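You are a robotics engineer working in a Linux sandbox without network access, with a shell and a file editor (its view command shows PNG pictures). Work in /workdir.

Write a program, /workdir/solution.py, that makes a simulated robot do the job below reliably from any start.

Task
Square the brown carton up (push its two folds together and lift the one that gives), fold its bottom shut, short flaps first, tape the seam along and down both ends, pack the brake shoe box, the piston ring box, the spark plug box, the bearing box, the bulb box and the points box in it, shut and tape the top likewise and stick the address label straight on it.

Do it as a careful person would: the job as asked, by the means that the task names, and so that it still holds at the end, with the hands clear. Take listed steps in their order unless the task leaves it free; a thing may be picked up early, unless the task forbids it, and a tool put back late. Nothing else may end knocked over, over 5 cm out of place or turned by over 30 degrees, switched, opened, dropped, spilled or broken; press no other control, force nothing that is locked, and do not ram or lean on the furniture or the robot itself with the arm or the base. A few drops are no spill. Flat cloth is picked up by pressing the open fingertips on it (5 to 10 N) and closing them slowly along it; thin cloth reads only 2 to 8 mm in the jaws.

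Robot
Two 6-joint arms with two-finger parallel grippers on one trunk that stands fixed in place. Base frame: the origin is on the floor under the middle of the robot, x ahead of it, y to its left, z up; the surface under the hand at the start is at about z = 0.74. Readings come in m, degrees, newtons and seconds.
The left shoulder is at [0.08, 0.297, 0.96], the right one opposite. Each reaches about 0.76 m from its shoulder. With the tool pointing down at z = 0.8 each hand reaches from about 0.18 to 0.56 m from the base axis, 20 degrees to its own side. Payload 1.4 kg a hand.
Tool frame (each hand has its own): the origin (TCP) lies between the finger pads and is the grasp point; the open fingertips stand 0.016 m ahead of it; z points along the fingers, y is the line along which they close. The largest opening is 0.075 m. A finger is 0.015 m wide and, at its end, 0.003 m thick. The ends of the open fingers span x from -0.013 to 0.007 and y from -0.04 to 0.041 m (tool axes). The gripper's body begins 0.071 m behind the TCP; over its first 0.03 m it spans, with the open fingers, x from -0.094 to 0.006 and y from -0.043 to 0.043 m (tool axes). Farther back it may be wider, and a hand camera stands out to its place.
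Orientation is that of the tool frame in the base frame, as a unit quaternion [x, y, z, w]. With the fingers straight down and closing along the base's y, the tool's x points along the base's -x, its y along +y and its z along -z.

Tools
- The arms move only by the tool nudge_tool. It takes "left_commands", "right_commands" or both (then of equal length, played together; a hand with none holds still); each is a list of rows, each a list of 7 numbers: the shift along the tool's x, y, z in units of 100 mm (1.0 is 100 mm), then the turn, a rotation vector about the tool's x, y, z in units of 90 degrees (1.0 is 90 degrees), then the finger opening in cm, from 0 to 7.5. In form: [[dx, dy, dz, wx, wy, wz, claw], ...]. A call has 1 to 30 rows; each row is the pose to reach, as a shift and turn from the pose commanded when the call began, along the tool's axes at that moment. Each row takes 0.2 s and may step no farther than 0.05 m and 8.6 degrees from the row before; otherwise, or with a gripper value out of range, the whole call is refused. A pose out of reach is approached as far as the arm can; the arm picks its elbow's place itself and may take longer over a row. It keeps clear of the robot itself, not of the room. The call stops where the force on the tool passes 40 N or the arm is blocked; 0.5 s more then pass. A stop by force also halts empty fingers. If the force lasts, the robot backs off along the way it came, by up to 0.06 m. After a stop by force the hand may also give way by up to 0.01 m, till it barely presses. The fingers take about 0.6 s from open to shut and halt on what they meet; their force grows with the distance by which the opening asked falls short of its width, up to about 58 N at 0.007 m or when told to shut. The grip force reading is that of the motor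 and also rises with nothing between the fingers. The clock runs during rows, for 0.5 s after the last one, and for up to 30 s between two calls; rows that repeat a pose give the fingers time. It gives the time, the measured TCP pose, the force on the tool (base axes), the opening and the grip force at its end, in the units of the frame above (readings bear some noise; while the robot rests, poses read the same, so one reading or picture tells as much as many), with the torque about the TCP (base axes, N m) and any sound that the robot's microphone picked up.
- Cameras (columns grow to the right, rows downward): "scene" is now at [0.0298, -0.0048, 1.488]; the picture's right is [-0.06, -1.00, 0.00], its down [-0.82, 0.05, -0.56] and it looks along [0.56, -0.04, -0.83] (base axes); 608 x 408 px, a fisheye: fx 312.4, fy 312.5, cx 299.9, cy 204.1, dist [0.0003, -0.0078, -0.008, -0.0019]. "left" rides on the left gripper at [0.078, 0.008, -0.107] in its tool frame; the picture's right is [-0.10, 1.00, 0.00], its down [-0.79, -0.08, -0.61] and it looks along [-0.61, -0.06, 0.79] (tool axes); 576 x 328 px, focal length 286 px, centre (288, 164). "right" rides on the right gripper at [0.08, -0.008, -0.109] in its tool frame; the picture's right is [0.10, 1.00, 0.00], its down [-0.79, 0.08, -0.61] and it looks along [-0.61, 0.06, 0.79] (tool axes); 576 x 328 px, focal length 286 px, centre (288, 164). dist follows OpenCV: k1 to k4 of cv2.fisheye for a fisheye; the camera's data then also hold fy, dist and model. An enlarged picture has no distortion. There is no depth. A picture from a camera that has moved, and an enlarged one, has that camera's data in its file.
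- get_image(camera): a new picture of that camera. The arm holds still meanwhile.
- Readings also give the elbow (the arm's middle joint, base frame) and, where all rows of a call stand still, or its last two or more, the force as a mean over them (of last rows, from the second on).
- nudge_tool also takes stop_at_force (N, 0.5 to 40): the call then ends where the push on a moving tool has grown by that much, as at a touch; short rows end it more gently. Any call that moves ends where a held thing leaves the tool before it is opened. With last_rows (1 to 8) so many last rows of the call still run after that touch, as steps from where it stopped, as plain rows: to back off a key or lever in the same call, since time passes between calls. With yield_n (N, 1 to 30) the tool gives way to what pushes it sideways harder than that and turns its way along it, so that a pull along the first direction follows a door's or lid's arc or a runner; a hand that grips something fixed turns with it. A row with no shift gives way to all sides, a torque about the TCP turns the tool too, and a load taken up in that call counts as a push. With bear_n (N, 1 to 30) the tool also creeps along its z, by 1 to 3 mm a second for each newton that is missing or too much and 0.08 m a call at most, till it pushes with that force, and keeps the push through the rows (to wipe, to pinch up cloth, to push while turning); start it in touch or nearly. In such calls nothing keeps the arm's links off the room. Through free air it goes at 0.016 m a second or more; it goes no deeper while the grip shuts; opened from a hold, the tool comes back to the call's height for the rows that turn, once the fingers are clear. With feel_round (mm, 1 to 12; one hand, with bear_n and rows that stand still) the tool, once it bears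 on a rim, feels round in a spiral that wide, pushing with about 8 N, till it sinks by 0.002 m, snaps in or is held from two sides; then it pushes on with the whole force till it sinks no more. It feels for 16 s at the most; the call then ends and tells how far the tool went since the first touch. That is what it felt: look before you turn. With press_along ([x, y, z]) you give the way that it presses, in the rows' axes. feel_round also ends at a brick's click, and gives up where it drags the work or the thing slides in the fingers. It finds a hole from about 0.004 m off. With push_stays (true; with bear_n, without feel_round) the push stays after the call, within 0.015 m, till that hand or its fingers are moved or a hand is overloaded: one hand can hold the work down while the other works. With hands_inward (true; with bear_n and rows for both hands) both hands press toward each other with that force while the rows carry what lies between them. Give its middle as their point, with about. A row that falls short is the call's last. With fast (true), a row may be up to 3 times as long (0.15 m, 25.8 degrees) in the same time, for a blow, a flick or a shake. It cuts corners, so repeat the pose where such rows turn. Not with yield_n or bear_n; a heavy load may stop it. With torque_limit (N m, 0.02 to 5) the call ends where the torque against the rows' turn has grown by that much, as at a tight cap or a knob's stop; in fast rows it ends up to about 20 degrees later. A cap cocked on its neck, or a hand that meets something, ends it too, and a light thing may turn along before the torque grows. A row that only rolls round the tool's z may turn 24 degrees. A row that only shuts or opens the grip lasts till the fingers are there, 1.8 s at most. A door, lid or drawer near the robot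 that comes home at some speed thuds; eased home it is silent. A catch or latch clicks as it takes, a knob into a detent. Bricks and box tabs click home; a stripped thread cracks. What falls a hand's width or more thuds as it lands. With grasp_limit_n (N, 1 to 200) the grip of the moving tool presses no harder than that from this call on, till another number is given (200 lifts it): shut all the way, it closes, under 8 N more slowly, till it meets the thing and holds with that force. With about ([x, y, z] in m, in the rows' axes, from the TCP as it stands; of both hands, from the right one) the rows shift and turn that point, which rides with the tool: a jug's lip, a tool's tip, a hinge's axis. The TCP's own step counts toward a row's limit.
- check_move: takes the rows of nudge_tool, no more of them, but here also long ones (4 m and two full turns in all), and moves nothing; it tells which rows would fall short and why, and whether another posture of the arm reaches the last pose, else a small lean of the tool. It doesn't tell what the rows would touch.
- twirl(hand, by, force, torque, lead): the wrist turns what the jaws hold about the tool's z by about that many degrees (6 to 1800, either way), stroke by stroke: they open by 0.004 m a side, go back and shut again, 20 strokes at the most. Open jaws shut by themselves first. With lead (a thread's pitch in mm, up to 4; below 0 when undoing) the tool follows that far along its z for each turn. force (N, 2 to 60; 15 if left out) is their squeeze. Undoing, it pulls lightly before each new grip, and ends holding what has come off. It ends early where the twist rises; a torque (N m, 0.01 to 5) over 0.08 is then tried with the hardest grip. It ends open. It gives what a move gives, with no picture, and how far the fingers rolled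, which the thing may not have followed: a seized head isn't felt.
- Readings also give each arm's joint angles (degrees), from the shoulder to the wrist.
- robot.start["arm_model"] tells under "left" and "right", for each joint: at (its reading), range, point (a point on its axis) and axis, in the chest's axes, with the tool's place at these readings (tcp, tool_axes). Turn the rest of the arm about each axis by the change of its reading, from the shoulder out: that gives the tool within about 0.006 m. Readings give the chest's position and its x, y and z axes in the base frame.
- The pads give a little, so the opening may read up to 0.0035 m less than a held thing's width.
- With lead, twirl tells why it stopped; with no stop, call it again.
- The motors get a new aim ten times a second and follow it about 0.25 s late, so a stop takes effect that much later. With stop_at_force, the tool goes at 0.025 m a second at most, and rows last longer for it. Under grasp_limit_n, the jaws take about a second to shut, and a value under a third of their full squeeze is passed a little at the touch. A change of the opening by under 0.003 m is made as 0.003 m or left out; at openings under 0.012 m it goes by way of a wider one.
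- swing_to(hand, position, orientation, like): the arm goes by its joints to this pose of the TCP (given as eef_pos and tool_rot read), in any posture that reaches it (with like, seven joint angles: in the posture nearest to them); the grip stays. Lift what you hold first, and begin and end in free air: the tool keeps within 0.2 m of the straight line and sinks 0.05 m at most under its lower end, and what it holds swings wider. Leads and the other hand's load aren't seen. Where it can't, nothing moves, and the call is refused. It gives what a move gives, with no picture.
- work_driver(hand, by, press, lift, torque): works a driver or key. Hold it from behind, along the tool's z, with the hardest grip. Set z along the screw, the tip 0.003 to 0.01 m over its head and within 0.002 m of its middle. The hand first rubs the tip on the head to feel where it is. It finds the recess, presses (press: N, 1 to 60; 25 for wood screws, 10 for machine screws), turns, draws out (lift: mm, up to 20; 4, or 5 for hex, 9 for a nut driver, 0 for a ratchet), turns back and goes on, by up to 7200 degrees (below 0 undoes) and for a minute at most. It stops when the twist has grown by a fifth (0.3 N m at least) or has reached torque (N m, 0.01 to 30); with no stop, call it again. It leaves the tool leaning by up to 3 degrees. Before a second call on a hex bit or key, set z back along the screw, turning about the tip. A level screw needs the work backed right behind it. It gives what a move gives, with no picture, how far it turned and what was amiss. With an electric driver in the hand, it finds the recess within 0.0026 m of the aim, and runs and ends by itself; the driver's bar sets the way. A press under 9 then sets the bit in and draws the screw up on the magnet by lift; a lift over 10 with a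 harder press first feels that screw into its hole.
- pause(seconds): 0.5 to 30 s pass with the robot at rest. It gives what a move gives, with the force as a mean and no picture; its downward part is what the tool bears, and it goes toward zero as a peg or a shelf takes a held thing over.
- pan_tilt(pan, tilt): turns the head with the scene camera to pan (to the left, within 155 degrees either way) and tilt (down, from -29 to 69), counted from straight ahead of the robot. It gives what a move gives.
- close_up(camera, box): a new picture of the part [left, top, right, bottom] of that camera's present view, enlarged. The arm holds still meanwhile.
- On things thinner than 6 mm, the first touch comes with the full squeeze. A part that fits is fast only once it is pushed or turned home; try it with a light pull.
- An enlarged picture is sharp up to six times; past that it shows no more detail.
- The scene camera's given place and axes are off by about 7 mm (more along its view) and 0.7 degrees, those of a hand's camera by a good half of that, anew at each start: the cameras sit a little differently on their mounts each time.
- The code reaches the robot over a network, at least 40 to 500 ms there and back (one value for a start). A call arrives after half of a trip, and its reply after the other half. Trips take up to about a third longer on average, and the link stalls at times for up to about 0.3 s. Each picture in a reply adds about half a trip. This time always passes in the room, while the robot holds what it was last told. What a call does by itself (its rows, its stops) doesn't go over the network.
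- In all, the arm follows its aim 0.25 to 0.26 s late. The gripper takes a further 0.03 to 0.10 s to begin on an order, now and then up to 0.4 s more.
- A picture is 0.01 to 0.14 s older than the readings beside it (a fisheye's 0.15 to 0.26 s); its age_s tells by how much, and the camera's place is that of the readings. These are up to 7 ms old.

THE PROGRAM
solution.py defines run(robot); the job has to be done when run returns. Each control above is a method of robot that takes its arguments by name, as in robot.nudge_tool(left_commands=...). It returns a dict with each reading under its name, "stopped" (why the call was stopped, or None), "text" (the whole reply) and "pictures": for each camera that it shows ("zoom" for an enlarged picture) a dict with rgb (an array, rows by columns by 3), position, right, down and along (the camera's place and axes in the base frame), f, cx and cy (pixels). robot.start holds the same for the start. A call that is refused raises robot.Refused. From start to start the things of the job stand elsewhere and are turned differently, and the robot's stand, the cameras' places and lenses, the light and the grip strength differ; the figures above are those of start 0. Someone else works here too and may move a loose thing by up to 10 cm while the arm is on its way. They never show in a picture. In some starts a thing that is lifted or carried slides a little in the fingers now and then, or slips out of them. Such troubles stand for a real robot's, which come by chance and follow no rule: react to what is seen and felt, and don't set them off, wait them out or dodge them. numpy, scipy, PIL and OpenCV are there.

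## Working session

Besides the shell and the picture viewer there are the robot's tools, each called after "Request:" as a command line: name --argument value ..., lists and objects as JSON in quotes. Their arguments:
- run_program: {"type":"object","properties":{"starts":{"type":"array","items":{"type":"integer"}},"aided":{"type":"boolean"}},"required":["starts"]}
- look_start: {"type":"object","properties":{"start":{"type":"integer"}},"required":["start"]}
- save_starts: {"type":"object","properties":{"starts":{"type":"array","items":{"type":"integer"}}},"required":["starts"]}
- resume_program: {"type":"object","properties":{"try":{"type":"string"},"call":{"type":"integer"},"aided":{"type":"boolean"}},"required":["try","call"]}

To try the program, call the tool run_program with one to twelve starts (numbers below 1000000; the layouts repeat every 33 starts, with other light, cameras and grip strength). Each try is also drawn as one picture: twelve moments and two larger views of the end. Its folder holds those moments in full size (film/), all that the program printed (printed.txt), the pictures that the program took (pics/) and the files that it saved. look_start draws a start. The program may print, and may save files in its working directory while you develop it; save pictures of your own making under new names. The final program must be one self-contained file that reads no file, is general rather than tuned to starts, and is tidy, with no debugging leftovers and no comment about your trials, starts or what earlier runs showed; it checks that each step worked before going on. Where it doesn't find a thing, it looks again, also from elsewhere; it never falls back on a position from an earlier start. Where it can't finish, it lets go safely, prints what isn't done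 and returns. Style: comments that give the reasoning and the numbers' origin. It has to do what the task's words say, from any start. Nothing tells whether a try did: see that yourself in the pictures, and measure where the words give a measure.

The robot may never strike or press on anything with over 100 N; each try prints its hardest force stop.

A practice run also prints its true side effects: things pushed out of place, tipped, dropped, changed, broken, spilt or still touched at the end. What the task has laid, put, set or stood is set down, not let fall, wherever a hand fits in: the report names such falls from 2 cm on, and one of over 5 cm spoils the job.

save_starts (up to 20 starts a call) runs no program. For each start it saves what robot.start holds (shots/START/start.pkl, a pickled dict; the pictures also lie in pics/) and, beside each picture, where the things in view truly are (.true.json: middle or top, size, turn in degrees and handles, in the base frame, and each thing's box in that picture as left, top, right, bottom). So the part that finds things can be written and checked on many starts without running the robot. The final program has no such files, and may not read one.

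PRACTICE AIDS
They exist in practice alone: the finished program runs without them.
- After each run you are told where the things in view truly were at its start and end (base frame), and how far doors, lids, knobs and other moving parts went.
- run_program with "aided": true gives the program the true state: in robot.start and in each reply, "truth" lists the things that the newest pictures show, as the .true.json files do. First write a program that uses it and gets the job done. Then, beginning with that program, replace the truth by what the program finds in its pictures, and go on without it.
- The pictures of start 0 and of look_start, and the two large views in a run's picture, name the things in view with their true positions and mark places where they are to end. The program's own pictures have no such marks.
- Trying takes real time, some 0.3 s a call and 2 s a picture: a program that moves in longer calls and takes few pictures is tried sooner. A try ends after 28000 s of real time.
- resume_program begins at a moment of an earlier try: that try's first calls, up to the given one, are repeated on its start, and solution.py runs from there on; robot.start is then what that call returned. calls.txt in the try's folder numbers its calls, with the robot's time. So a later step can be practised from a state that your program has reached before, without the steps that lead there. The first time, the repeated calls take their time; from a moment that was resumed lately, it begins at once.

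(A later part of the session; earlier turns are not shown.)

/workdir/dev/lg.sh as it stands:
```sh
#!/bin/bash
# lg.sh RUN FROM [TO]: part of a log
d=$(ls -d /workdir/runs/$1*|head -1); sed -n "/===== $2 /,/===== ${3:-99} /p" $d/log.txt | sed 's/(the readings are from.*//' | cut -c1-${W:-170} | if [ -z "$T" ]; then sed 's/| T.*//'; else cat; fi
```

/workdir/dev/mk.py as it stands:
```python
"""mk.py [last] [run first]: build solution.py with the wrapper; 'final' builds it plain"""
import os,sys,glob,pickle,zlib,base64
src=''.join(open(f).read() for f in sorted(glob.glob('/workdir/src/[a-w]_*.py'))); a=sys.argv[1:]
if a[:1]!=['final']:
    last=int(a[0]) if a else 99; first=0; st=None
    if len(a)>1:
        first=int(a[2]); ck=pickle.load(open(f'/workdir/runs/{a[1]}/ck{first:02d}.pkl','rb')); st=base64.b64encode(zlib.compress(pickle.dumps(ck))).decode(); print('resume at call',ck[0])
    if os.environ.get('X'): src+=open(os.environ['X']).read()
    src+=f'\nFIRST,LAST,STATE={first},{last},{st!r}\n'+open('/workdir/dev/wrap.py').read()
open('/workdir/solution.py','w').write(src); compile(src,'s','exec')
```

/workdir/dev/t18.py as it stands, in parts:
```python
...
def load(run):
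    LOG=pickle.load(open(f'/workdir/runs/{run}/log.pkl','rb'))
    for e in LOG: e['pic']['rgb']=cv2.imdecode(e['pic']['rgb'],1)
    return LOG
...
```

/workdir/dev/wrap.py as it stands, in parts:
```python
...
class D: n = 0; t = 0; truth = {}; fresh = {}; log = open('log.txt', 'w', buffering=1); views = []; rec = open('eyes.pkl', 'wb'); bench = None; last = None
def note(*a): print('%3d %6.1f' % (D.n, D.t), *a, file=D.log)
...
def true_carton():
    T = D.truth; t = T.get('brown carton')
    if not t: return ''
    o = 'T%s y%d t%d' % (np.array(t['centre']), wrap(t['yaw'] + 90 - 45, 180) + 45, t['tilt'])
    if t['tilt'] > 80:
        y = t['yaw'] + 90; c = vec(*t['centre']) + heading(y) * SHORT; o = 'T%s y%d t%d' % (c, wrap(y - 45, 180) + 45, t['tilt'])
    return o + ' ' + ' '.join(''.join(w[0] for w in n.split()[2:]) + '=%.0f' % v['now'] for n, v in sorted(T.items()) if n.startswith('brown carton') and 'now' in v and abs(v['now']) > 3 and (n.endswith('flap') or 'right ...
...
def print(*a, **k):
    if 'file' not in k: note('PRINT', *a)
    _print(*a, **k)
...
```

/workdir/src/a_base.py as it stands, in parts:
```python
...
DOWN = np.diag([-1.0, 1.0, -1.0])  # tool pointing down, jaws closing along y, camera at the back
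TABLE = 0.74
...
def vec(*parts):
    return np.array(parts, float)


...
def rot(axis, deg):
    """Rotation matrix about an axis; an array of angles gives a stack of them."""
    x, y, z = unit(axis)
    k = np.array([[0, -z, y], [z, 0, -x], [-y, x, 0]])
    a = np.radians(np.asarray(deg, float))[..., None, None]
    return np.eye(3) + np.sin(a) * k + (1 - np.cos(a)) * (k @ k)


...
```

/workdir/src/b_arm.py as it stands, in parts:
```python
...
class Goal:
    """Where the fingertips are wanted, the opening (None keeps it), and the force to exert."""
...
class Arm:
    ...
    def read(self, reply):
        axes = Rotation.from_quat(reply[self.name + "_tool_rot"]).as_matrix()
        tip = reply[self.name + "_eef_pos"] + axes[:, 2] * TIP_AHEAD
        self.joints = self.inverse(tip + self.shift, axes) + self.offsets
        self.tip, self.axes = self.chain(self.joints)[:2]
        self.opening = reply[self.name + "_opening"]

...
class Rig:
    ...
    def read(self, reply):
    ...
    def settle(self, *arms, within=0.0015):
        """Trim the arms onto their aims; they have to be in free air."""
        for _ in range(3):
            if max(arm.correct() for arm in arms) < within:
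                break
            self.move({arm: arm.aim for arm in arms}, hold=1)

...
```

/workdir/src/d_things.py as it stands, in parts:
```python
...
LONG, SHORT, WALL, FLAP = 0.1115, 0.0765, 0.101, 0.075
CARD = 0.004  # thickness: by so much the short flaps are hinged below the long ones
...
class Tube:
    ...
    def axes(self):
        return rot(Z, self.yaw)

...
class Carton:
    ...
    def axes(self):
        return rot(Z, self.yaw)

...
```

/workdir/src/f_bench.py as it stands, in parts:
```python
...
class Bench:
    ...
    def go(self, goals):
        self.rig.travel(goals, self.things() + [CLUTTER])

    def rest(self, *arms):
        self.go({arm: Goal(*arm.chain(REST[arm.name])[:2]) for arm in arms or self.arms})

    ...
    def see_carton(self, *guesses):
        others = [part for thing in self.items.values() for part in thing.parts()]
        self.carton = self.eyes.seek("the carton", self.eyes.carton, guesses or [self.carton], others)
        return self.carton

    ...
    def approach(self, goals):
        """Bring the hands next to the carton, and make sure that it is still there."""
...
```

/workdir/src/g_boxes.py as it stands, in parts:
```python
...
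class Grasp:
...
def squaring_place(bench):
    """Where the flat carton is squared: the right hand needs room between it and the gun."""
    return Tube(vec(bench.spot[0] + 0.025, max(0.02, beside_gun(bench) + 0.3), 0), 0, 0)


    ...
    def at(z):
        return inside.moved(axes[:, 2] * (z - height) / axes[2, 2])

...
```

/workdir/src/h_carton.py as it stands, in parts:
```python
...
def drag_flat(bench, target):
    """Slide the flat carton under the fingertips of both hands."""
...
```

```bash
cd /workdir/dev; cat > x2.py <<'E'
def look(bench, tag=''):
    bench.rig.read(bench.rig.robot.get_image(camera='scene')); T=D.fresh
    note('   ',tag,true_carton(),*['%s=%.1f'%(n[13:],v['now']) for n,v in T.items() if n.endswith('wall') and 'now' in v],*['F'+str(np.array(D.last.get(h+'_wrist_force',[]))) for h in ('left','right')])
def x_drag(bench):
    bench.see_carton(); drag_flat(bench, squaring_place(bench))
def x_test(bench):
    rig, tube = bench.rig, bench.see_carton(); fold = 2 * SHORT - CARD
    def left(gap, above, lean, F=0):
        return Goal(tube.at(0, LONG + gap, TABLE + above), tube.axes @ rot(X, -lean) @ DOWN, 0, -F*tube.axes[:,1])
    def right(gap, above, lean, F=0):
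        return Goal(tube.at(0, -LONG - fold - gap, TABLE + above), tube.axes @ rot(X, lean) @ DOWN, 0, F*tube.axes[:,1])
    def move(stages, **options):
        rig.move(dict(zip(bench.arms, map(list, zip(*stages)))), **options)
    for ll,lr in ((20,20),(30,45)):
        bench.approach({bench.left: left(0.017, 0.05, ll), bench.right: right(0.016, 0.05,lr)})
        move([(left(0.017, -0.002, ll), right(0.016, -0.002,lr))], step=0.012, hold=1)
        for F in (0,3,6,9,12):
            move([(left(0.001, -0.001, ll,F), right(0.001, -0.001,lr,F))], step=0.005,hold=2); look(bench,F)
        for h in (.003,.006,.01,.015,.02):
            move([(left(0.001, -0.001, ll,9), right(0.001, h,lr,9))], step=0.005,hold=2); look(bench,h)
        move([(left(0.001, -0.001, ll,0), right(0.001, .01,lr,0)),(left(0.02, 0.004, ll,0), right(0.02, .006,lr,0)),(left(0.02, 0.05, ll,0), right(0.02, .05,lr,0))], step=0.008); look(bench,'free')
        bench.rest(); tube=bench.see_carton()
STEPS=STEPS[:2]+(('drag',x_drag),('test',x_test))
E
X=x2.py python mk.py 4 057_start0 2
```

```text
resume at call 227
```

Request:
resume_program --try "057_start0" --call 227 --aided true

```text
start 0: the program ran to its end; ended at 330 s after 68 calls; force stops 0; side effects: none; picture: runs/058_start0/film.png
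truly, at the start (base frame, m): brown carton middle [0.344, 0.078, 0.742], turned -83.0 degrees; brake shoe box middle [0.569, 0.407, 0.758], turned 79.0 degrees; brown carton inside top [0.299, 0.073, 0.818], turned -83.0 degrees; piston ring box middle [0.601, 0.225, 0.749], turned -52.0 degrees; spark plug box middle [0.479, 0.257, 0.753], turned 71.0 degrees; bearing box middle [0.683, 0.36, 0.751], turned 177.0 degrees; bulb box middle [0.35, 0.361, 0.759], turned -169.0 degrees; points box middle [0.346, 0.254, 0.752], turned 110.0 degrees; address label middle [0.535, -0.438, 0.815], turned -96.0 degrees; brown carton back bottom flap middle [0.273, -0.081, 0.751], turned to 0.0 degrees (shut 90.0, open 0.0); brown carton back wall middle [0.361, -0.071, 0.751], turned to 178.0 degrees (shut 90.0, open 0.0); brown carton front bottom flap middle [0.255, 0.068, 0.742], turned to 0.0 degrees (shut 90.0, open 0.0); brown carton left bottom flap middle [0.255, 0.103, 0.748], turned to 0.0 degrees (shut 90.0, open 0.0); brown carton left wall middle [0.339, 0.113, 0.748], turned to 2.0 degrees (shut 90.0, open 0.0); brown carton back top flap middle [0.449, -0.06, 0.751], turned to 0.0 degrees (shut 90.0, open 0.0); brown carton left top flap middle [0.424, 0.123, 0.748], turned to 0.0 degrees (shut 90.0, open 0.0)
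truly, at the end (base frame, m): brown carton middle [0.429, 0.041, 0.742], turned -87.0 degrees; brake shoe box middle [0.569, 0.407, 0.758], turned 79.0 degrees; brown carton inside top [0.385, 0.039, 0.818], turned -87.0 degrees; piston ring box middle [0.496, 0.437, 0.749], turned 0.0 degrees; spark plug box middle [0.407, 0.437, 0.753], turned 16.0 degrees; bearing box middle [0.683, 0.36, 0.751], turned 177.0 degrees; bulb box middle [0.35, 0.361, 0.759], turned -169.0 degrees; points box middle [0.422, 0.377, 0.752], turned -164.0 degrees; address label middle [0.535, -0.438, 0.815], turned -96.0 degrees; red tape gun middle [0.435, -0.307, 0.769], turned -5.0 degrees; label feeder middle [0.561, -0.441, 0.777], turned -96.0 degrees; brown carton back wall middle [0.437, -0.108, 0.751], turned to 178.0 degrees (shut 90.0, open 0.0); brown carton back top flap middle [0.526, -0.104, 0.751], turned to 0.0 degrees (shut 90.0, open 0.0)
truly, parts that move: brown carton back bottom flap turns from 90 (shut) to 0 (open) degrees: 0 at the start, 0 to 0 on the way, 0 at the end; brown carton back wall turns from 90 (shut) to 0 (open) degrees: 178 at the start, 178 to 178 on the way, 178 at the end; brown carton front bottom flap turns from 90 (shut) to 0 (open) degrees: 0 at the start, 0 to 0 on the way, 0 at the end; brown carton left bottom flap turns from 90 (shut) to 0 (open) degrees: 0 at the start, 0 to 0 on the way, 0 at the end; brown carton left wall turns from 90 (shut) to 0 (open) degrees: 2 at the start, 2 to 2 on the way, 2 at the end; brown carton back top flap turns from 90 (shut) to 0 (open) degrees: 0 at the start, 0 to 0 on the way, 0 at the end; brown carton left top flap turns from 90 (shut) to 0 (open) degrees: 0 at the start, 0 to 0 on the way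, 0 at the end; brown carton front top flap turns from 90 (shut) to 0 (open) degrees: 0 at the start, 0 to 0 on the way, 0 at the end
Done.
calls 295 t 329.4 real 336
```

```bash
cd /workdir/dev; W=200 ./lg.sh 058 3
```

```text
238  271.4 ===== 3 test real 243
239  271.4 carton Tube [0.429 0.086 0.    1.   ] T[0.433 0.089 0.742] y0 t0 
241  277.2      l [0.43  0.216 0.791] e[1 1 1] r1 o0.0 r [ 0.429 -0.191  0.791] e[0 0 1] r1 o0.0 
242  277.2 carton Tube [0.429 0.086 0.25  1.   ] T[0.433 0.089 0.742] y0 t0 
243  279.2      l [0.43  0.215 0.741] e[1 0 3] r1 o0.0 r [ 0.432 -0.185  0.744] e[4 5 6] r2 o0.0 
244  281.0      l [0.43  0.2   0.741] e[1 1 2] r1 o0.0 r [ 0.429 -0.179  0.741] e[ 0 -4  2] r1 o0.0 
245  281.0     0 T[0.432 0.088 0.742] y0 t0  left wall=2.0 back wall=178.0 F[] F[]
246  282.3      l [0.429 0.193 0.741] e[ 0 -6  2] r1 F3 o0.0 r [ 0.429 -0.178  0.741] e[ 1 -3  2] r1 F3 o0.0 
247  282.3     3 T[0.432 0.082 0.742] y1 t0  left wall=2.0 back wall=178.0 F[] F[]
248  283.6      l [0.429 0.192 0.741] e[ 0 -6  2] r1 F6 o0.0 r [ 0.429 -0.178  0.741] e[ 0 -2  2] r1 F6 o0.0 
249  283.6     6 T[0.432 0.082 0.742] y1 t0  left wall=2.0 back wall=178.0 F[] F[]
250  284.9      l [0.429 0.192 0.742] e[ 0 -7  3] r1 F9 o0.0 r [ 0.429 -0.177  0.741] e[ 0 -1  2] r1 F9 o0.0 
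251  284.9     9 T[0.432 0.082 0.742] y1 t0  left wall=2.0 back wall=178.0 F[] F[]
252  286.2      l [0.428 0.191 0.742] e[ 0 -8  3] r1 F12 o0.0 r [ 0.429 -0.175  0.741] e[0 0 2] r1 F12 o0.0 
253  286.2     12 T[0.432 0.082 0.742] y1 t0  left wall=2.0 back wall=178.0 F[] F[]
254  287.5      l [0.428 0.192 0.742] e[ 0 -7  3] r1 F9 o0.0 r [ 0.429 -0.177  0.741] e[ 0 -1 -2] r1 F9 o0.0 
255  287.5     0.003 T[0.432 0.082 0.742] y1 t0  left wall=2.0 back wall=178.0 F[] F[]
256  288.8      l [0.428 0.192 0.742] e[ 0 -7  3] r1 F9 o0.0 r [ 0.429 -0.177  0.741] e[ 0 -1 -5] r1 F9 o0.0 
257  288.8     0.006 T[0.432 0.082 0.742] y1 t0  left wall=2.0 back wall=178.0 F[] F[]
258  290.1      l [0.428 0.192 0.742] e[ 0 -7  3] r1 F9 o0.0 r [ 0.429 -0.177  0.742] e[ 1 -1 -8] r1 F9 o0.0 
259  290.1     0.01 T[0.432 0.082 0.742] y1 t0  left wall=2.0 back wall=178.0 F[] F[]
260  291.4      l [0.428 0.192 0.742] e[ 0 -7  3] r1 F9 o0.0 r [ 0.425 -0.177  0.743] e[ -4  -1 -12] r0 F9 o0.0 
261  291.4     0.015 T[0.432 0.082 0.742] y0 t0  left wall=2.0 back wall=178.0 F[] F[]
262  292.8      l [0.428 0.192 0.742] e[ 0 -7  3] r1 F9 o0.0 r [ 0.425 -0.176  0.748] e[ -4  -1 -12] r0 F9 o0.0 
263  292.8     0.02 T[0.432 0.082 0.743] y0 t1  left wall=2.0 back wall=178.0 F[] F[]
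264  295.9      l [0.422 0.214 0.78 ] e[ -7  -4 -10] r1 o0.0 r [ 0.42  -0.19   0.777] e[ -9   4 -13] r1 o0.0 
265  295.9     free T[0.432 0.084 0.742] y0 t0  left wall=2.0 back wall=178.0 F[] F[]
267  300.4 carton Tube [ 0.429  0.082 -0.5    2.   ] T[0.432 0.084 0.742] y0 t0 
269  306.0      l [0.43  0.212 0.79 ] e[0 1 0] r1 o0.0 r [ 0.427 -0.194  0.791] e[0 0 1] r1 o0.0 
270  306.0 carton Tube [ 0.426  0.083 -0.25   1.5  ] T[0.432 0.084 0.742] y0 t0 
271  307.9      l [0.43  0.211 0.741] e[1 0 3] r1 o0.0 r [ 0.429 -0.186  0.772] e[ 3  8 34] r4 o0.0 
272  309.7      l [0.431 0.197 0.74 ] e[1 2 1] r1 o0.0 r [ 0.435 -0.179  0.772] e[ 9  0 33] r4 o0.0 
273  309.7     0 T[0.432 0.084 0.742] y0 t0  left wall=2.0 back wall=178.0 F[] F[]
274  311.0      l [0.43  0.183 0.744] e[  0 -12   5] r2 F3 o0.0 r [ 0.439 -0.172  0.772] e[13  7 33] r5 F3 o0.0 
275  311.0     3 T[0.432 0.072 0.743] y0 t0  left wall=2.0 back wall=178.0 F[] F[]
276  312.3      l [0.426 0.17  0.747] e[ -4 -25   8] r4 F6 o0.0 r [ 0.441 -0.166  0.773] e[14 14 34] r6 F6 o0.0 
277  312.3     6 T[0.43  0.06  0.744] y1 t1  left wall=2.0 back wall=178.0 F[] F[]
278  313.6      l [0.425 0.169 0.748] e[ -5 -25   9] r5 F9 o0.0 r [ 0.44  -0.159  0.775] e[14 21 36] r8 F9 o0.0 
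279  313.6     9 T[0.429 0.059 0.744] y1 t1  left wall=2.0 back wall=178.0 F[] F[]
280  314.9      l [0.422 0.152 0.754] e[ -8 -43  15] r8 F12 o0.0 r [ 0.43  -0.143  0.774] e[ 3 36 35] r9 F12 o0.0 
281  314.9     12 T[0.429 0.041 0.748] y3 t3  back wall=178.0 left wall=2.0 F[] F[]
282  316.3      l [0.422 0.154 0.753] e[ -7 -41  14] r8 F9 o0.0 r [ 0.431 -0.145  0.774] e[ 5 34 31] r9 F9 o0.0 
283  316.3     0.003 T[0.429 0.041 0.742] y3 t0  back wall=178.0 left wall=2.0 F[] F[]
284  317.6      l [0.422 0.154 0.753] e[ -7 -41  14] r8 F9 o0.0 r [ 0.431 -0.145  0.775] e[ 4 34 29] r9 F9 o0.0 
285  317.6     0.006 T[0.429 0.041 0.742] y3 t0  back wall=178.0 left wall=2.0 F[] F[]
286  318.9      l [0.422 0.154 0.753] e[ -7 -41  14] r8 F9 o0.0 r [ 0.431 -0.145  0.775] e[ 4 34 25] r9 F9 o0.0 
287  318.9     0.01 T[0.429 0.041 0.742] y3 t0  back wall=178.0 left wall=2.0 F[] F[]
288  320.2      l [0.422 0.154 0.753] e[ -7 -41  14] r8 F9 o0.0 r [ 0.429 -0.146  0.775] e[ 3 33 20] r9 F9 o0.0 
289  320.2     0.015 T[0.429 0.041 0.742] y3 t0  back wall=178.0 left wall=2.0 F[] F[]
290  321.5      l [0.422 0.154 0.753] e[ -7 -41  14] r8 F9 o0.0 r [ 0.427 -0.147  0.775] e[ 1 32 15] r8 F9 o0.0 
291  321.5     0.02 T[0.429 0.041 0.742] y3 t0  back wall=178.0 left wall=2.0 F[] F[]
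292  324.8      l [0.422 0.207 0.78 ] e[ -8  -7 -10] r1 o0.0 r [ 0.423 -0.195  0.782] e[-4  3 -8] r1 o0.0 
293  324.8     free T[0.429 0.041 0.742] y3 t0  back wall=178.0 left wall=2.0 F[] F[]
295  329.4 carton Tube [0.426 0.039 2.75  1.5  ] T[0.429 0.041 0.742] y3 t0 
295  329.4 PRINT Done.
295  329.4 END real 336
```

```bash
cd /workdir; cut -c1-200 runs/010*/printed.txt; sed -n '/^def run/,$p' runs/011_*/solution.py | cut -c1-240;  cut -c1-200 runs/011*/printed.txt | tail -50
```

```text
 t=4.3 l p=[0.4316 0.0434 0.7679] err=[ 3.6 -1.6 15.9] rerr=[-0.8 -0.7  0. ] F=[-1.5  1.1  5.6] T=[-0.03  0.01 -0.01] op=0.0 gr=45.8
 t=4.3 r p=[ 0.4326 -0.1841  0.7671] err=[ 4.6  0.9 15.1] rerr=[-0.1 -0.7 -0.2] F=[-1.  -0.5  9. ] T=[ 0.   -0.08 -0.01] op=0.0 gr=45.8
 t=6.0 l p=[0.4147 0.053  0.7667] err=[ 26.7 -12.   14.7] rerr=[-3.6 -5.3  0.6] F=[ 4.4 -2.   5.2] T=[ 0.01 -0.02 -0.01] op=0.0 gr=46.1
 t=6.0 r p=[ 0.4183 -0.1718  0.7679] err=[30.3 -6.8 15.9] rerr=[-0.9 -6.  -0.1] F=[ 4.8 -2.6  6.9] T=[-0.01  0.03  0.07] op=0.0 gr=46.1
drag 6.0 C[0.415, 0.013, 0.742] y-89.0 t0 lw=2 bw=178 ltf=0 lbf=0 btf=0 ftf=0 bbf=0
 7.1 C[0.413, 0.014, 0.742] y-89.0 t0 lw=2 bw=178 lbf=0 bbf=0 fbf=0 ltf=0 btf=0
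 t=9.8 l p=[0.413  0.1462 0.7558] err=[ 2.3 -1.3  6.8] rerr=[ 0.4 -0.5  0.2] F=[-0.8  0.4  4.2] T=[ 0.1  -0.01  0.05] op=0.0 gr=45.2
 t=9.8 r p=[ 0.4223 -0.264   0.7618] err=[ 4.4  1.1 12.3] rerr=[ 0.2 -0.7 -0.4] F=[-0.7  0.6  4.5] T=[-0.08 -0.13 -0.04] op=0.0 gr=46.0
 t=11.3 l p=[0.4109 0.1358 0.7561] err=[-0.   4.3  4.1] rerr=[ 0.7 -0.1  0.2] F=[-3.3  0.9  2.2] T=[ 0.07  0.   -0.01] op=0.0 gr=45.2
 t=11.3 r p=[ 0.4203 -0.25    0.7583] err=[ 2.7 -1.9  4.8] rerr=[ 0.3 -0.6 -0.2] F=[-2.2 -0.4  1.1] T=[0.   0.04 0.06] op=0.0 gr=46.2
 11.3 C[0.413, 0.014, 0.742] y-89.0 t0 lw=2 bw=178 ltf=0 lbf=0 btf=0 bbf=0
3 t=12.7 r p=[ 0.4157 -0.247   0.7602] err=[-1.8 -4.6 -4.4] rerr=[-0.8  0.5  0. ] F=[-3.2 -0.1  0. ] T=[-0.02 -0.05  0.04] op=0.0 gr=45.6
 12.7 C[0.413, 0.018, 0.742] y-89.0 t0 lw=2 bw=178 ltf=0 lbf=0 btf=0 ftf=0
6 t=13.5 r p=[ 0.4137 -0.2477  0.763 ] err=[-3.8 -5.4 -8.8] rerr=[-1.6  0.9  0.1] F=[-0.1 -0.4 -2.9] T=[-0.11 -0.04 -0.01] op=0.0 gr=46.2
 13.5 C[0.413, 0.018, 0.742] y-90.0 t0 lw=2 bw=178 ltf=0 lbf=0 ftf=0 bbf=0
10 t=14.6 r p=[ 0.4137 -0.2473  0.7728] err=[-3.8 -5.7 -8.4] rerr=[-1.9  0.6 -0.1] F=[ 0.8 -0.3 -2.2] T=[-0.1  -0.01 -0.02] op=0.0 gr=45.7
 14.6 C[0.413, 0.018, 0.745] y-90.0 t1 lw=2 ltf=0 bw=178 lbf=0 ftf=0 bbf=0
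20 t=15.9 r p=[ 0.415  -0.2452  0.794 ] err=[ -2.4  -8.4 -10.1] rerr=[-2.8  1.1 -0.3] F=[-0.6 -0.7 -1.8] T=[-0.12 -0.02 -0.01] op=0.0 gr=45.4
 15.9 C[0.414, 0.019, 0.751] y-90.0 t5 lw=2 ltf=0 lbf=0 bw=178 ftf=0 fbf=0
30 t=17.5 r p=[ 0.4153 -0.2418  0.814 ] err=[ -1.9 -13.9 -11.4] rerr=[-3.6  0.7 -0.2] F=[ 1.  -3.5 -2.3] T=[-0.12  0.01 -0.02] op=0.0 gr=46.0
 17.5 C[0.414, 0.021, 0.757] y-90.0 t8 lw=2 ltf=0 lbf=0 bw=178 ftf=0 fbf=0
45 t=19.3 r p=[ 0.4169 -0.232   0.8378] err=[  0.  -24.3 -15.1] rerr=[-6.4 -0.4 -0.4] F=[-0.2 -5.6 -0.3] T=[-0.11  0.    0.03] op=0.0 gr=45.7
 19.3 C[0.415, 0.027, 0.765] y-89.0 t12 lw=2 ltf=0 lbf=0 bw=178 ftf=0 fbf=0
60 t=21.0 r p=[ 0.4211 -0.1998  0.8632] err=[  4.7 -21.1 -11.9] rerr=[-5.5 -1.6 -0.1] F=[-0.7 -4.   0.1] T=[-0.18 -0.04  0.09] op=0.0 gr=45.8
 21.0 C[0.416, 0.028, 0.745] y-89.0 t2 lw=41 ltf=0 lbf=0 bw=139 ftf=0 bbf=0 btf=0
75 t=23.0 r p=[ 0.4183 -0.1593  0.8877] err=[  2.5 -14.4  -1.4] rerr=[-2.2 -0.4 -1.2] F=[-0.7 -5.1  2.6] T=[-0.1   0.03  0.05] op=0.0 gr=45.5
 23.0 C[0.417, 0.027, 0.742] y-90.0 t0 lw=63.5 lbf=0 ltf=0 bw=116.5 rbf=-0 bbf=0 fbf=0
90 t=24.7 r p=[ 0.4181 -0.1138  0.9022] err=[ 3.  -5.1  8.3] rerr=[ 0.6 -0.1 -0.9] F=[-3.  -3.5  2.2] T=[-0.07  0.03  0.05] op=0.0 gr=46.0
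 24.7 C[0.417, 0.027, 0.743] y-90.0 t1 lw=83 lbf=0 ltf=0 rbf=-0 bw=97 fbf=0 bbf=0
back 26.4 C[0.416, 0.027, 0.744] y-90.0 t0 lw=72.7 lbf=0 ltf=0 bw=107.3 rbf=-0 bbf=0 fbf=0
back 27.9 C[0.417, 0.022, 0.742] y-90.0 t0 lw=27.9 bw=152.1 ltf=0 lbf=0 bbf=0 btf=0 rbf=-0
back 30.2 C[0.417, 0.022, 0.742] y-90.0 t0 lw=27.9 ltf=0 lbf=0 bw=152.1 ftf=0 fbf=0 rbf=-0
 30.2 C[0.417, 0.022, 0.742] y-90.0 t0 lw=27.9 ltf=0 lbf=0 bw=152.1 ftf=0 fbf=0 rbf=-0
def run(robot):
    B=Bot(robot); c,R0,ax,ay=cf(B); tr(B)
    h=c-ay*.11+Z*.002
    def at(a,r): return h+r*(-ay*cs(a)[0]+Z*cs(a)[1])
    RR=B.Rt.cR
    RL=R0@rot(X,-58)@DOWN
    B.go(left=(tip(c+ay*.112+Z*.004,RL),RL),v=.008); tr(B); B.st('','l')
    for a in (100,110,118):
        B.go(right=(tip(at(a,.135),RR),RR),v=.008); tr(B,a); B.st('','r')
    for amax in (125,140,155,168):
        RR=R0@rot(X,25)@DOWN
        B.go(right=(tip(at(amax-3,.125),RR),RR),left=(tip(c+ay*.26+Z*.09,RL),RL) if amax>125 else (B.L.cp,),v=.008); tr(B,amax);B.st('','r')
        B.go(right=(tip(at(amax+3,.125),RR),RR),v=.008); tr(B,amax)
        B.go(right=[(tip(at(a,.135),RR),RR) for a in np.linspace(amax,45,8)],v=.01); tr(B,'back')
        B.read(robot.pause(seconds=3)); tr(B,'3s')
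        B.go(left=(tip(c+ay*.112+Z*.004,RL),RL),v=.02)
        B.go(right=[(tip(at(a,.135),RR),RR) for a in np.linspace(45,118,8)],v=.01); tr(B,'118')
    B.pic('scene')
 24.9 C[0.417, 0.027, 0.743] y-90.0 t1 lw=83 lbf=0 ltf=0 rbf=-0 bw=97 fbf=0 bbf=0
 26.2 C[0.417, 0.028, 0.742] y-90.0 t0 lw=82.8 ltf=0 lbf=0 rbf=-0 bw=97.2 bbf=0 btf=0
 t=26.2 l p=[0.4149 0.1503 0.7507] err=[-2.1 -2.3 -1.8] rerr=[-0.5  0.2 -0.3] F=[-4.5  1.5  2.3] T=[0.07 0.05 0.02] op=0.0 gr=45.8
100 28.1 C[0.417, 0.028, 0.743] y-90.0 t1 lw=103.2 ltf=0 lbf=0 rbf=-0 bw=76.8 btf=0 bbf=0
 t=28.1 r p=[ 0.4188 -0.0614  0.8989] err=[ 1.8  9.  12.2] rerr=[ 2.3 -1.4  0.8] F=[-1.5 -0.9  6. ] T=[ 0.04  0.   -0.02] op=0.0 gr=44.8
110 29.4 C[0.417, 0.028, 0.743] y-90.0 t1 lw=113 lbf=0 ltf=0 rbf=-0 bw=67 bbf=0 fbf=0
 t=29.4 r p=[ 0.4151 -0.0378  0.8917] err=[-1.9  9.8 11.1] rerr=[ 2.7 -0.8  1.3] F=[-0.8  0.1  5.5] T=[0.02 0.04 0.06] op=0.0 gr=46.0
118 30.7 C[0.417, 0.028, 0.743] y-90.0 t1 lw=121 ltf=0 lbf=0.5 rbf=-0 bw=59 bbf=0 ftf=0
 t=30.7 r p=[ 0.4121 -0.0203  0.8827] err=[-4.9 10.1  9.7] rerr=[ 3.  -0.2  1.5] F=[-2.7 -1.6  4.3] T=[0.04 0.05 0.05] op=0.0 gr=45.6
125 32.0 C[0.414, 0.014, 0.745] y-91.0 t1 lw=132 lbf=0.6 ltf=3.1 bw=48 rbf=-0 bbf=0 btf=-0.3
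 t=32.0 r p=[ 0.416  -0.0103  0.8709] err=[-1.  13.2  8.4] rerr=[ 3.2 -0.9  1. ] F=[-5.1 -1.6  2.1] T=[ 0.11 -0.02  0.06] op=0.0 gr=45.9
125 33.1 C[0.413, 0.009, 0.745] y-92.0 t2 lw=135 lbf=0.6 ltf=3.2 bw=45 rbf=-0 bbf=0 btf=-0.6
back 38.4 C[0.413, 0.009, 0.742] y-92.0 t0 lw=81.2 lbf=0.6 ltf=1.1 rbf=-0 fbf=0.5 ftf=0 bw=98.8
3s 42.1 C[0.413, 0.009, 0.742] y-92.0 t0 lw=81.2 lbf=0.6 ltf=1.1 rbf=-0 fbf=0.5 ftf=0 bw=98.8
118 48.1 C[0.413, 0.022, 0.743] y-91.0 t0 lw=123.5 rbf=-0 lbf=0.6 ltf=1.1 bw=56.5 fbf=0.7 ftf=0
140 53.1 C[0.414, 0.034, 0.742] y-90.0 t0 lw=135 rbf=-0 ltf=1.2 lbf=1.3 bw=45 fbf=0.7 ftf=0.5
 t=53.1 r p=[0.4131 0.001  0.8463] err=[-3.9 -0.7  4.5] rerr=[0.1 0.1 0.7] F=[-1.2 -2.9  4.7] T=[-0.05  0.04  0.03] op=0.0 gr=45.6
140 54.3 C[0.416, 0.046, 0.742] y-89.0 t0 lw=135 rbf=-0 ltf=1.2 lbf=1.4 bw=45 fbf=0.7 ftf=0.5
back 61.0 C[0.415, 0.049, 0.742] y-89.0 t0 lw=89.8 rbf=-0 ltf=1.2 lbf=1.4 bw=90.2 bbf=-0.1
3s 64.7 C[0.415, 0.049, 0.742] y-89.0 t0 lw=89.8 rbf=-0 ltf=1.2 lbf=1.4 bw=90.2 bbf=-0.1
118 72.3 C[0.414, 0.022, 0.743] y-92.0 t1 lw=123.9 ltf=1.2 rbf=-0 lbf=1.4 bw=56.1 ftf=0.5 btf=-0.6
155 77.4 C[0.421, 0.062, 0.742] y-90.0 t0 lw=135 rbf=-0 lbf=1.7 ltf=1.3 bw=45 fbf=0.7 ftf=0.5
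 t=77.4 r p=[0.4196 0.0292 0.8451] err=[ 2.6  8.6 29.9] rerr=[ 3.6 -0.9  0.3] F=[-4.2 -5.3 10.3] T=[ 0.08 -0.01  0.06] op=0.0 gr=45.6
155 78.5 C[0.423, 0.07, 0.742] y-89.0 t0 lw=135 rbf=-0 lbf=1.7 ltf=1.3 bw=45 fbf=0.7 ftf=0.5
back 85.2 C[0.422, 0.078, 0.742] y-89.0 t0 lw=92.2 lbf=1.3 ltf=1.3 rbf=-0 bw=87.8 bbf=-0.1
3s 88.9 C[0.422, 0.078, 0.742] y-89.0 t0 lw=92.2 lbf=1.3 ltf=1.3 rbf=-0 bw=87.8 bbf=-0.1
118 96.6 C[0.421, 0.017, 0.742] y-92.0 t0 lw=124 rbf=-0 lbf=1.3 ltf=1.6 bw=56 bbf=-0.1 fbf=0.7
168 101.7 C[0.436, 0.085, 0.742] y-89.0 t0 lw=135 lbf=1.3 rbf=-0 bw=45 ltf=1.1 bbf=-0.1 fbf=0.6
 t=101.7 r p=[0.4265 0.0496 0.8415] err=[ 9.5 18.6 52.6] rerr=[ 7.2 -1.5  0.3] F=[-3.9 -7.1 15. ] T=[ 0.08 -0.01  0.01] op=0.0 gr=45.9
168 102.8 C[0.436, 0.089, 0.742] y-89.0 t0 lw=135 lbf=1.6 rbf=-0 bw=45 ltf=1.1 bbf=-0.1 fbf=0.6
back 111.6 C[0.434, 0.091, 0.742] y-90.0 t0 lw=92.6 lbf=1.3 ltf=1 rbf=-0 bw=87.4 bbf=-0.1
3s 115.3 C[0.434, 0.091, 0.742] y-90.0 t0 lw=92.6 lbf=1.3 ltf=1 rbf=-0 bw=87.4 bbf=-0.1
118 123.0 C[0.43, 0.022, 0.743] y-91.0 t1 lw=122.7 rbf=-0 lbf=1.3 ltf=1.1 bw=57.3 bbf=-0.1 fbf=0.6
```

```bash
cd /workdir; python - <<'E'
import json,glob
for f in ['start0/pics/000_scene.true.json']+sorted(glob.glob('shots/*/pics/*scene.true.json'))[:1]:
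    try: T=json.load(open(f))
    except Exception as e: print(e); continue
    for t in (T if isinstance(T,list) else T.get('things',T)):
        if 'carton' in t['name'] and 'flap' not in t['name']: print({k:v for k,v in t.items() if k not in('box',)})
E
ls start0/pics shots | head -40
```

```text
[Errno 2] No such file or directory: 'start0/pics/000_scene.true.json'
{'name': 'brown carton', 'centre': [0.344, 0.078, 0.742], 'size': [0.22, 0.101, 0.004], 'yaw': -83.0, 'tilt': 0, 'foot_top_z': [0.74, 0.743]}
{'name': 'brown carton inside', 'top': [0.299, 0.073, 0.818], 'size': [0.208, 0.138], 'yaw': -83.0}
{'name': 'brown carton back wall', 'centre': [0.361, -0.071, 0.751], 'moves': 'turns', 'axis': [-0.99, -0.12, 0.0], 'pivot': [0.374, -0.18, 0.749], 'now': 178.0, 'shut_open': [90.0, 0.0]}
{'name': 'brown carton left wall', 'centre': [0.339, 0.113, 0.748], 'moves': 'turns', 'axis': [-0.99, -0.12, 0.0], 'pivot': [0.348, 0.038, 0.749], 'now': 2.0, 'shut_open': [90.0, 0.0]}
shots:
0
1
10
11
12
13
14
15
16
17
18
19
2
20
21
22
23
24
25
26
27
28
29
3
30
31
32
4
5
6
7
8
9

start0/pics:
000_left.json
000_left.png
000_right.json
000_right.png
```

```bash
cd /workdir/dev; cat > look.py <<'E'
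def look(bench, tag=''):
    bench.rig.read(bench.rig.robot.get_image(camera='scene')); T=D.fresh
    note('   ',tag,true_carton(),*['%s=%.1f'%(n[13:],v['now']) for n,v in T.items() if n.endswith('wall') and 'now' in v])
E
cat look.py > x2.py; cat >> x2.py <<'E'
def x_drag(bench):
    t=bench.see_carton(); drag_flat(bench, replace(t,centre=vec(.42,.125,0),yaw=0))
def x_test(bench):
    rig, tube = bench.rig, bench.see_carton(); fold = 2 * SHORT - CARD
    def left(gap, above, lean, F=0):
        return Goal(tube.at(-.015, LONG + gap, TABLE + above), tube.axes @ rot(X, -lean) @ DOWN, 0, -F*tube.axes[:,1])
    def right(gap, above, lean, F=0):
        return Goal(tube.at(-.015, -LONG - fold - gap, TABLE + above), tube.axes @ rot(X, lean) @ DOWN, 0, F*tube.axes[:,1])
    def move(stages, **options):
        rig.move(dict(zip(bench.arms, map(list, zip(*stages)))), **options)
    for ll,hl,lr,hr in ((42,-.001,25,.008),(42,-.001,5,-.001),(42,.003,25,.008),(42,-.001,25,-.001),(12,-.001,10,-.001)):
        note('TRIAL',ll,hl,lr,hr)
        bench.go({bench.left: left(0.017, 0.05, ll), bench.right: right(0.016, 0.05,lr)})
        move([(left(0.012, hl, ll), right(0.012, hr,lr))], step=0.012, hold=1)
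        if hl>0: rig.settle(bench.left,within=.0007)
        if hr>0: rig.settle(bench.right,within=.0007)
        for F in (3,12):
            move([(left(0.001, hl, ll,F), right(0.001, hr,lr,F))], step=0.005,hold=2); look(bench,F)
        for h in (.015,.03):
            move([(left(0.001, hl, ll,12), right(0.001, hr+h,lr,12))], step=0.005,hold=2); look(bench,h)
        move([(left(0.001, -0.001, ll,0), right(0.001, .01,lr,0)),(left(0.02, 0.004, ll,0), right(0.02, .006,lr,0)),(left(0.02, 0.06, ll,0), right(0.02, .06,lr,0))], step=0.008); look(bench,'free')
        tube=bench.see_carton()
STEPS=STEPS[:3]+(('drag',x_drag),('test',x_test))
E
X=x2.py python mk.py 5 058_start0 3
```

```text
resume at call 238
```

Request:
resume_program --try "058_start0" --call 238 --aided true

```text
start 0: the program ran to its end; ended at 370 s after 86 calls; force stops 0; side effects: none; picture: runs/059_start0/film.png
truly, at the start (base frame, m): brown carton middle [0.344, 0.078, 0.742], turned -83.0 degrees; brake shoe box middle [0.569, 0.407, 0.758], turned 79.0 degrees; brown carton inside top [0.299, 0.073, 0.818], turned -83.0 degrees; piston ring box middle [0.601, 0.225, 0.749], turned -52.0 degrees; spark plug box middle [0.479, 0.257, 0.753], turned 71.0 degrees; bearing box middle [0.683, 0.36, 0.751], turned 177.0 degrees; bulb box middle [0.35, 0.361, 0.759], turned -169.0 degrees; points box middle [0.346, 0.254, 0.752], turned 110.0 degrees; address label middle [0.535, -0.438, 0.815], turned -96.0 degrees; brown carton back bottom flap middle [0.273, -0.081, 0.751], turned to 0.0 degrees (shut 90.0, open 0.0); brown carton back wall middle [0.361, -0.071, 0.751], turned to 178.0 degrees (shut 90.0, open 0.0); brown carton front bottom flap middle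 [0.255, 0.068, 0.742], turned to 0.0 degrees (shut 90.0, open 0.0); brown carton left bottom flap middle [0.255, 0.103, 0.748], turned to 0.0 degrees (shut 90.0, open 0.0); brown carton left wall middle [0.339, 0.113, 0.748], turned to 2.0 degrees (shut 90.0, open 0.0); brown carton back top flap middle [0.449, -0.06, 0.751], turned to 0.0 degrees (shut 90.0, open 0.0); brown carton left top flap middle [0.424, 0.123, 0.748], turned to 0.0 degrees (shut 90.0, open 0.0)
truly, at the end (base frame, m): brown carton middle [0.424, 0.122, 0.742], turned -90.0 degrees; brake shoe box middle [0.569, 0.407, 0.758], turned 79.0 degrees; brown carton inside top [0.379, 0.122, 0.818], turned -90.0 degrees; piston ring box middle [0.496, 0.437, 0.749], turned 0.0 degrees; spark plug box middle [0.407, 0.437, 0.753], turned 16.0 degrees; bearing box middle [0.683, 0.36, 0.751], turned 177.0 degrees; bulb box middle [0.35, 0.361, 0.759], turned -169.0 degrees; points box middle [0.422, 0.377, 0.752], turned -164.0 degrees; brown carton left wall middle [0.424, 0.157, 0.748], turned to 2.0 degrees (shut 90.0, open 0.0); brown carton right wall middle [0.424, -0.063, 0.744], turned to 2.0 degrees (shut 90.0, open 0.0); brown carton right bottom flap middle [0.339, -0.063, 0.744], turned to -0.1 degrees (shut 90.0, open 0.0); brown carton left bottom flap middle [0.339, 0.157, 0.748], turned to 0.0 degrees (shut 90.0, open 0.0); red tape gun middle [0.428, -0.282, 0.769], turned 6.0 degrees; brown carton back wall middle [0.424, -0.028, 0.751], turned to 178.0 degrees (shut 90.0, open 0.0); brown carton left top flap middle [0.508, 0.158, 0.748], turned to 0.0 degrees (shut 90.0, open 0.0); brown carton back bottom flap middle [0.335, -0.028, 0.751], turned to 0.3 degrees (shut 90.0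, open 0.0)
truly, parts that move: brown carton back bottom flap turns from 90 (shut) to 0 (open) degrees: 0 at the start, 0 to 0.3 on the way, 0.3 at the end; brown carton back wall turns from 90 (shut) to 0 (open) degrees: 178 at the start, 170.4 to 178 on the way, 178 at the end; brown carton front bottom flap turns from 90 (shut) to 0 (open) degrees: 0 at the start, 0 to 0 on the way, 0 at the end; brown carton left bottom flap turns from 90 (shut) to 0 (open) degrees: 0 at the start, 0 to 0 on the way, 0 at the end; brown carton left wall turns from 90 (shut) to 0 (open) degrees: 2 at the start, 2 to 9.6 on the way, 2 at the end; brown carton back top flap turns from 90 (shut) to 0 (open) degrees: 0 at the start, 0 to 0.3 on the way, 0.3 at the end; brown carton left top flap turns from 90 (shut) to 0 (open) degrees: 0 at the start, 0 to 0 on the way, 0 at the end; brown carton front top flap turns from 90 (shut) to 0 (open) degrees: 0 at the start, 0 to 0.2 on the way, 0.2 at the end
Done.
calls 324 t 369.6 real 162
```

```bash
cd /workdir/dev; W=130 ./lg.sh 059 4
```

```text
249  289.3 ===== 4 test real 39
250  289.3 carton Tube [0.42  0.125 1.25  2.5  ] T[0.424 0.126 0.742] y2 t0 
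250  289.3 TRIAL 42 -0.001 25 0.008
252  295.9      l [0.405 0.251 0.742] e[3 3 3] r1 o0.0 r [ 0.416 -0.15   0.753] e[ 5 -2  5] r1 o0.0 
253  296.9      r [ 0.412 -0.149  0.749] e[ 1 -1  1] r1 o0.0 
254  297.8      r [ 0.411 -0.148  0.748] e[1 0 0] r1 o0.0 
255  298.8      r [ 0.411 -0.148  0.748] e[0 0 0] r1 o0.0 
256  300.4      l [0.404 0.238 0.743] e[2 1 4] r1 F3 o0.0 r [ 0.41  -0.133  0.75 ] e[-1  4  2] r1 F3 o0.0 
257  300.4     3 T[0.425 0.128 0.742] y2 t0  left wall=2.0 back wall=178.0
258  302.1      l [0.404 0.236 0.744] e[ 2 -1  5] r1 F12 o0.0 r [ 0.41  -0.131  0.75 ] e[-1  6  2] r2 F12 o0.0 
259  302.1     12 T[0.425 0.128 0.742] y2 t0  left wall=2.0 back wall=178.0
260  303.8      l [0.404 0.235 0.744] e[ 2 -1  5] r1 F12 o0.0 r [ 0.405 -0.132  0.755] e[-5  6 -8] r1 F12 o0.0 
261  303.8     0.015 T[0.423 0.127 0.742] y1 t0  left wall=3.5 back wall=176.5
262  305.5      l [0.404 0.235 0.744] e[ 2 -2  5] r1 F12 o0.0 r [ 0.402 -0.131  0.768] e[ -8   6 -10] r1 F12 o0.0 
263  305.5     0.03 T[0.422 0.126 0.743] y0 t0  left wall=7.5 back wall=172.5
264  309.0      l [0.398 0.252 0.794] e[-4 -3 -6] r1 o0.0 r [ 0.401 -0.155  0.788] e[-10   1 -12] r1 o0.0 
265  309.0     free T[0.423 0.126 0.742] y1 t0  left wall=2.0 back wall=178.0
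266  309.0 carton Tube [0.419 0.125 0.5   2.   ] T[0.423 0.126 0.742] y1 t0 
266  309.0 TRIAL 42 -0.001 5 -0.001
268  312.5      l [0.407 0.249 0.745] e[3 1 6] r1 o0.0 r [ 0.411 -0.148  0.745] e[4 0 6] r1 o0.0 
269  314.1      l [0.405 0.237 0.743] e[1 0 4] r1 F3 o0.0 r [ 0.407 -0.134  0.743] e[1 3 4] r1 F3 o0.0 
270  314.1     3 T[0.424 0.127 0.742] y1 t0  left wall=2.0 back wall=178.0
271  315.8      l [0.404 0.235 0.744] e[ 1 -2  5] r1 F12 o0.0 r [ 0.407 -0.131  0.744] e[1 6 5] r2 F12 o0.0 
272  315.8     12 T[0.424 0.127 0.742] y1 t0  left wall=2.0 back wall=178.0
273  317.5      l [0.404 0.235 0.744] e[ 1 -2  5] r1 F12 o0.0 r [ 0.407 -0.132  0.747] e[ 0  5 -7] r2 F12 o0.0 
274  317.5     0.015 T[0.423 0.127 0.742] y1 t0  left wall=2.0 back wall=178.0
275  319.2      l [0.404 0.235 0.744] e[ 1 -2  5] r1 F12 o0.0 r [ 0.407 -0.131  0.762] e[ 1  6 -7] r2 F12 o0.0 
276  319.2     0.03 T[0.424 0.127 0.747] y1 t3  left wall=2.0 back wall=178.0
277  322.8      l [0.4   0.252 0.794] e[-3 -4 -6] r1 o0.0 r [ 0.402 -0.157  0.792] e[-5 -1 -8] r1 o0.0 
278  322.8     free T[0.424 0.126 0.742] y1 t0  left wall=2.0 back wall=178.0
279  322.8 carton Tube [0.42  0.125 0.5   2.   ] T[0.424 0.126 0.742] y1 t0 
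279  322.8 TRIAL 42 0.003 25 0.008
281  326.0      l [0.407 0.25  0.749] e[3 2 6] r1 o0.0 r [ 0.412 -0.15   0.753] e[ 5 -2  5] r1 o0.0 
282  327.0      l [0.405 0.248 0.744] e[1 0 1] r1 o0.0 
283  328.0      l [0.405 0.248 0.744] e[1 0 1] r1 o0.0 
284  329.0      l [0.403 0.248 0.743] e[0 0 0] r1 o0.0 
285  329.9      r [ 0.409 -0.15   0.749] e[ 2 -2  1] r1 o0.0 
286  330.9      r [ 0.406 -0.149  0.747] e[-1 -1 -1] r1 o0.0 
287  331.9      r [ 0.406 -0.148  0.747] e[-1  0 -1] r1 o0.0 
288  333.5      l [0.402 0.238 0.741] e[-2  1 -2] r1 F3 o0.0 r [ 0.403 -0.133  0.749] e[-4  4  1] r1 F3 o0.0 
289  333.5     3 T[0.424 0.128 0.742] y1 t0  left wall=2.0 back wall=178.0
290  335.2      l [0.402 0.236 0.742] e[-2 -1 -1] r1 F12 o0.0 r [ 0.403 -0.131  0.75 ] e[-4  6  2] r1 F12 o0.0 
291  335.2     12 T[0.424 0.128 0.742] y1 t0  left wall=2.0 back wall=178.0
292  336.9      l [0.402 0.236 0.742] e[-2 -1 -1] r1 F12 o0.0 r [ 0.4   -0.131  0.754] e[-7  6 -9] r1 F12 o0.0 
293  336.9     0.015 T[0.424 0.126 0.742] y0 t0  left wall=3.3 back wall=176.7
294  338.6      l [0.402 0.234 0.742] e[-2 -3 -1] r1 F12 o0.0 r [ 0.399 -0.131  0.77 ] e[-8  6 -8] r1 F12 o0.0 
295  338.6     0.03 T[0.423 0.125 0.742] y0 t0  left wall=9.6 back wall=170.4
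296  342.2      l [0.395 0.251 0.79 ] e[ -8  -5 -10] r1 o0.0 r [ 0.398 -0.155  0.789] e[ -9   1 -11] r1 o0.0 
297  342.2     free T[0.424 0.125 0.742] y0 t0  left wall=2.0 back wall=178.0
298  342.2 carton Tube [0.42  0.123 0.    1.   ] T[0.424 0.125 0.742] y0 t0 
298  342.2 TRIAL 42 -0.001 25 -0.001
300  345.2      l [0.408 0.248 0.744] e[3 2 5] r1 o0.0 r [ 0.409 -0.15   0.745] e[ 4 -1  6] r1 o0.0 
301  346.8      l [0.406 0.235 0.743] e[ 1 -1  4] r1 F3 o0.0 r [ 0.406 -0.136  0.745] e[1 2 6] r1 F3 o0.0 
302  346.8     3 T[0.424 0.124 0.742] y0 t0  left wall=2.0 back wall=178.0
303  348.6      l [0.405 0.233 0.744] e[ 0 -2  5] r1 F12 o0.0 r [ 0.405 -0.134  0.746] e[0 5 7] r2 F12 o0.0 
304  348.6     12 T[0.424 0.124 0.742] y0 t0  left wall=2.0 back wall=178.0
305  350.3      l [0.405 0.233 0.744] e[ 0 -2  5] r1 F12 o0.0 r [ 0.404 -0.134  0.749] e[-1  4 -5] r2 F12 o0.0 
306  350.3     0.015 T[0.424 0.124 0.743] y0 t0  left wall=2.0 back wall=178.0
307  352.0      l [0.405 0.233 0.744] e[ 0 -2  5] r1 F12 o0.0 r [ 0.403 -0.134  0.765] e[-2  5 -4] r2 F12 o0.0 
308  352.0     0.03 T[0.423 0.124 0.747] y0 t3  left wall=2.0 back wall=178.0
309  355.5      l [0.402 0.251 0.794] e[-3 -3 -6] r1 o0.0 r [ 0.4   -0.158  0.792] e[-5  0 -8] r1 o0.0 
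310  355.5     free T[0.424 0.124 0.742] y0 t0  left wall=2.0 back wall=178.0
311  355.5 carton Tube [ 0.419  0.123 -0.25   2.   ] T[0.424 0.124 0.742] y0 t0 
311  355.5 TRIAL 12 -0.001 10 -0.001
313  359.4      l [0.408 0.247 0.744] e[4 0 5] r1 o0.0 r [ 0.406 -0.15   0.746] e[4 0 7] r1 o0.0 
314  361.0      l [0.407 0.234 0.744] e[ 3 -1  5] r1 F3 o0.0 r [ 0.404 -0.138  0.744] e[1 0 5] r1 F3 o0.0 
315  361.0     3 T[0.424 0.122 0.742] y0 t0  left wall=2.0 back wall=178.0
316  362.7      l [0.407 0.232 0.744] e[ 2 -3  5] r2 F12 o0.0 r [ 0.404 -0.135  0.745] e[1 3 6] r1 F12 o0.0 
317  362.7     12 T[0.424 0.122 0.742] y0 t0  left wall=2.0 back wall=178.0
318  364.4      l [0.407 0.232 0.744] e[ 2 -3  5] r2 F12 o0.0 r [ 0.403 -0.135  0.747] e[ 1  3 -7] r1 F12 o0.0 
319  364.4     0.015 T[0.424 0.122 0.742] y0 t0  left wall=2.0 back wall=178.0
320  366.1      l [0.407 0.232 0.744] e[ 2 -3  5] r2 F12 o0.0 r [ 0.402 -0.135  0.762] e[ 0  4 -7] r1 F12 o0.0 
321  366.1     0.03 T[0.423 0.122 0.747] y0 t3  left wall=2.0 back wall=178.0
322  369.6      l [0.4   0.252 0.793] e[-5 -2 -7] r1 o0.0 r [ 0.398 -0.158  0.793] e[-5  0 -7] r1 o0.0 
323  369.6     free T[0.424 0.122 0.742] y0 t0  left wall=2.0 back wall=178.0
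324  369.6 carton Tube [0.418 0.121 0.25  2.   ] T[0.424 0.122 0.742] y0 t0 
324  369.6 PRINT Done.
324  369.6 END real 162
```

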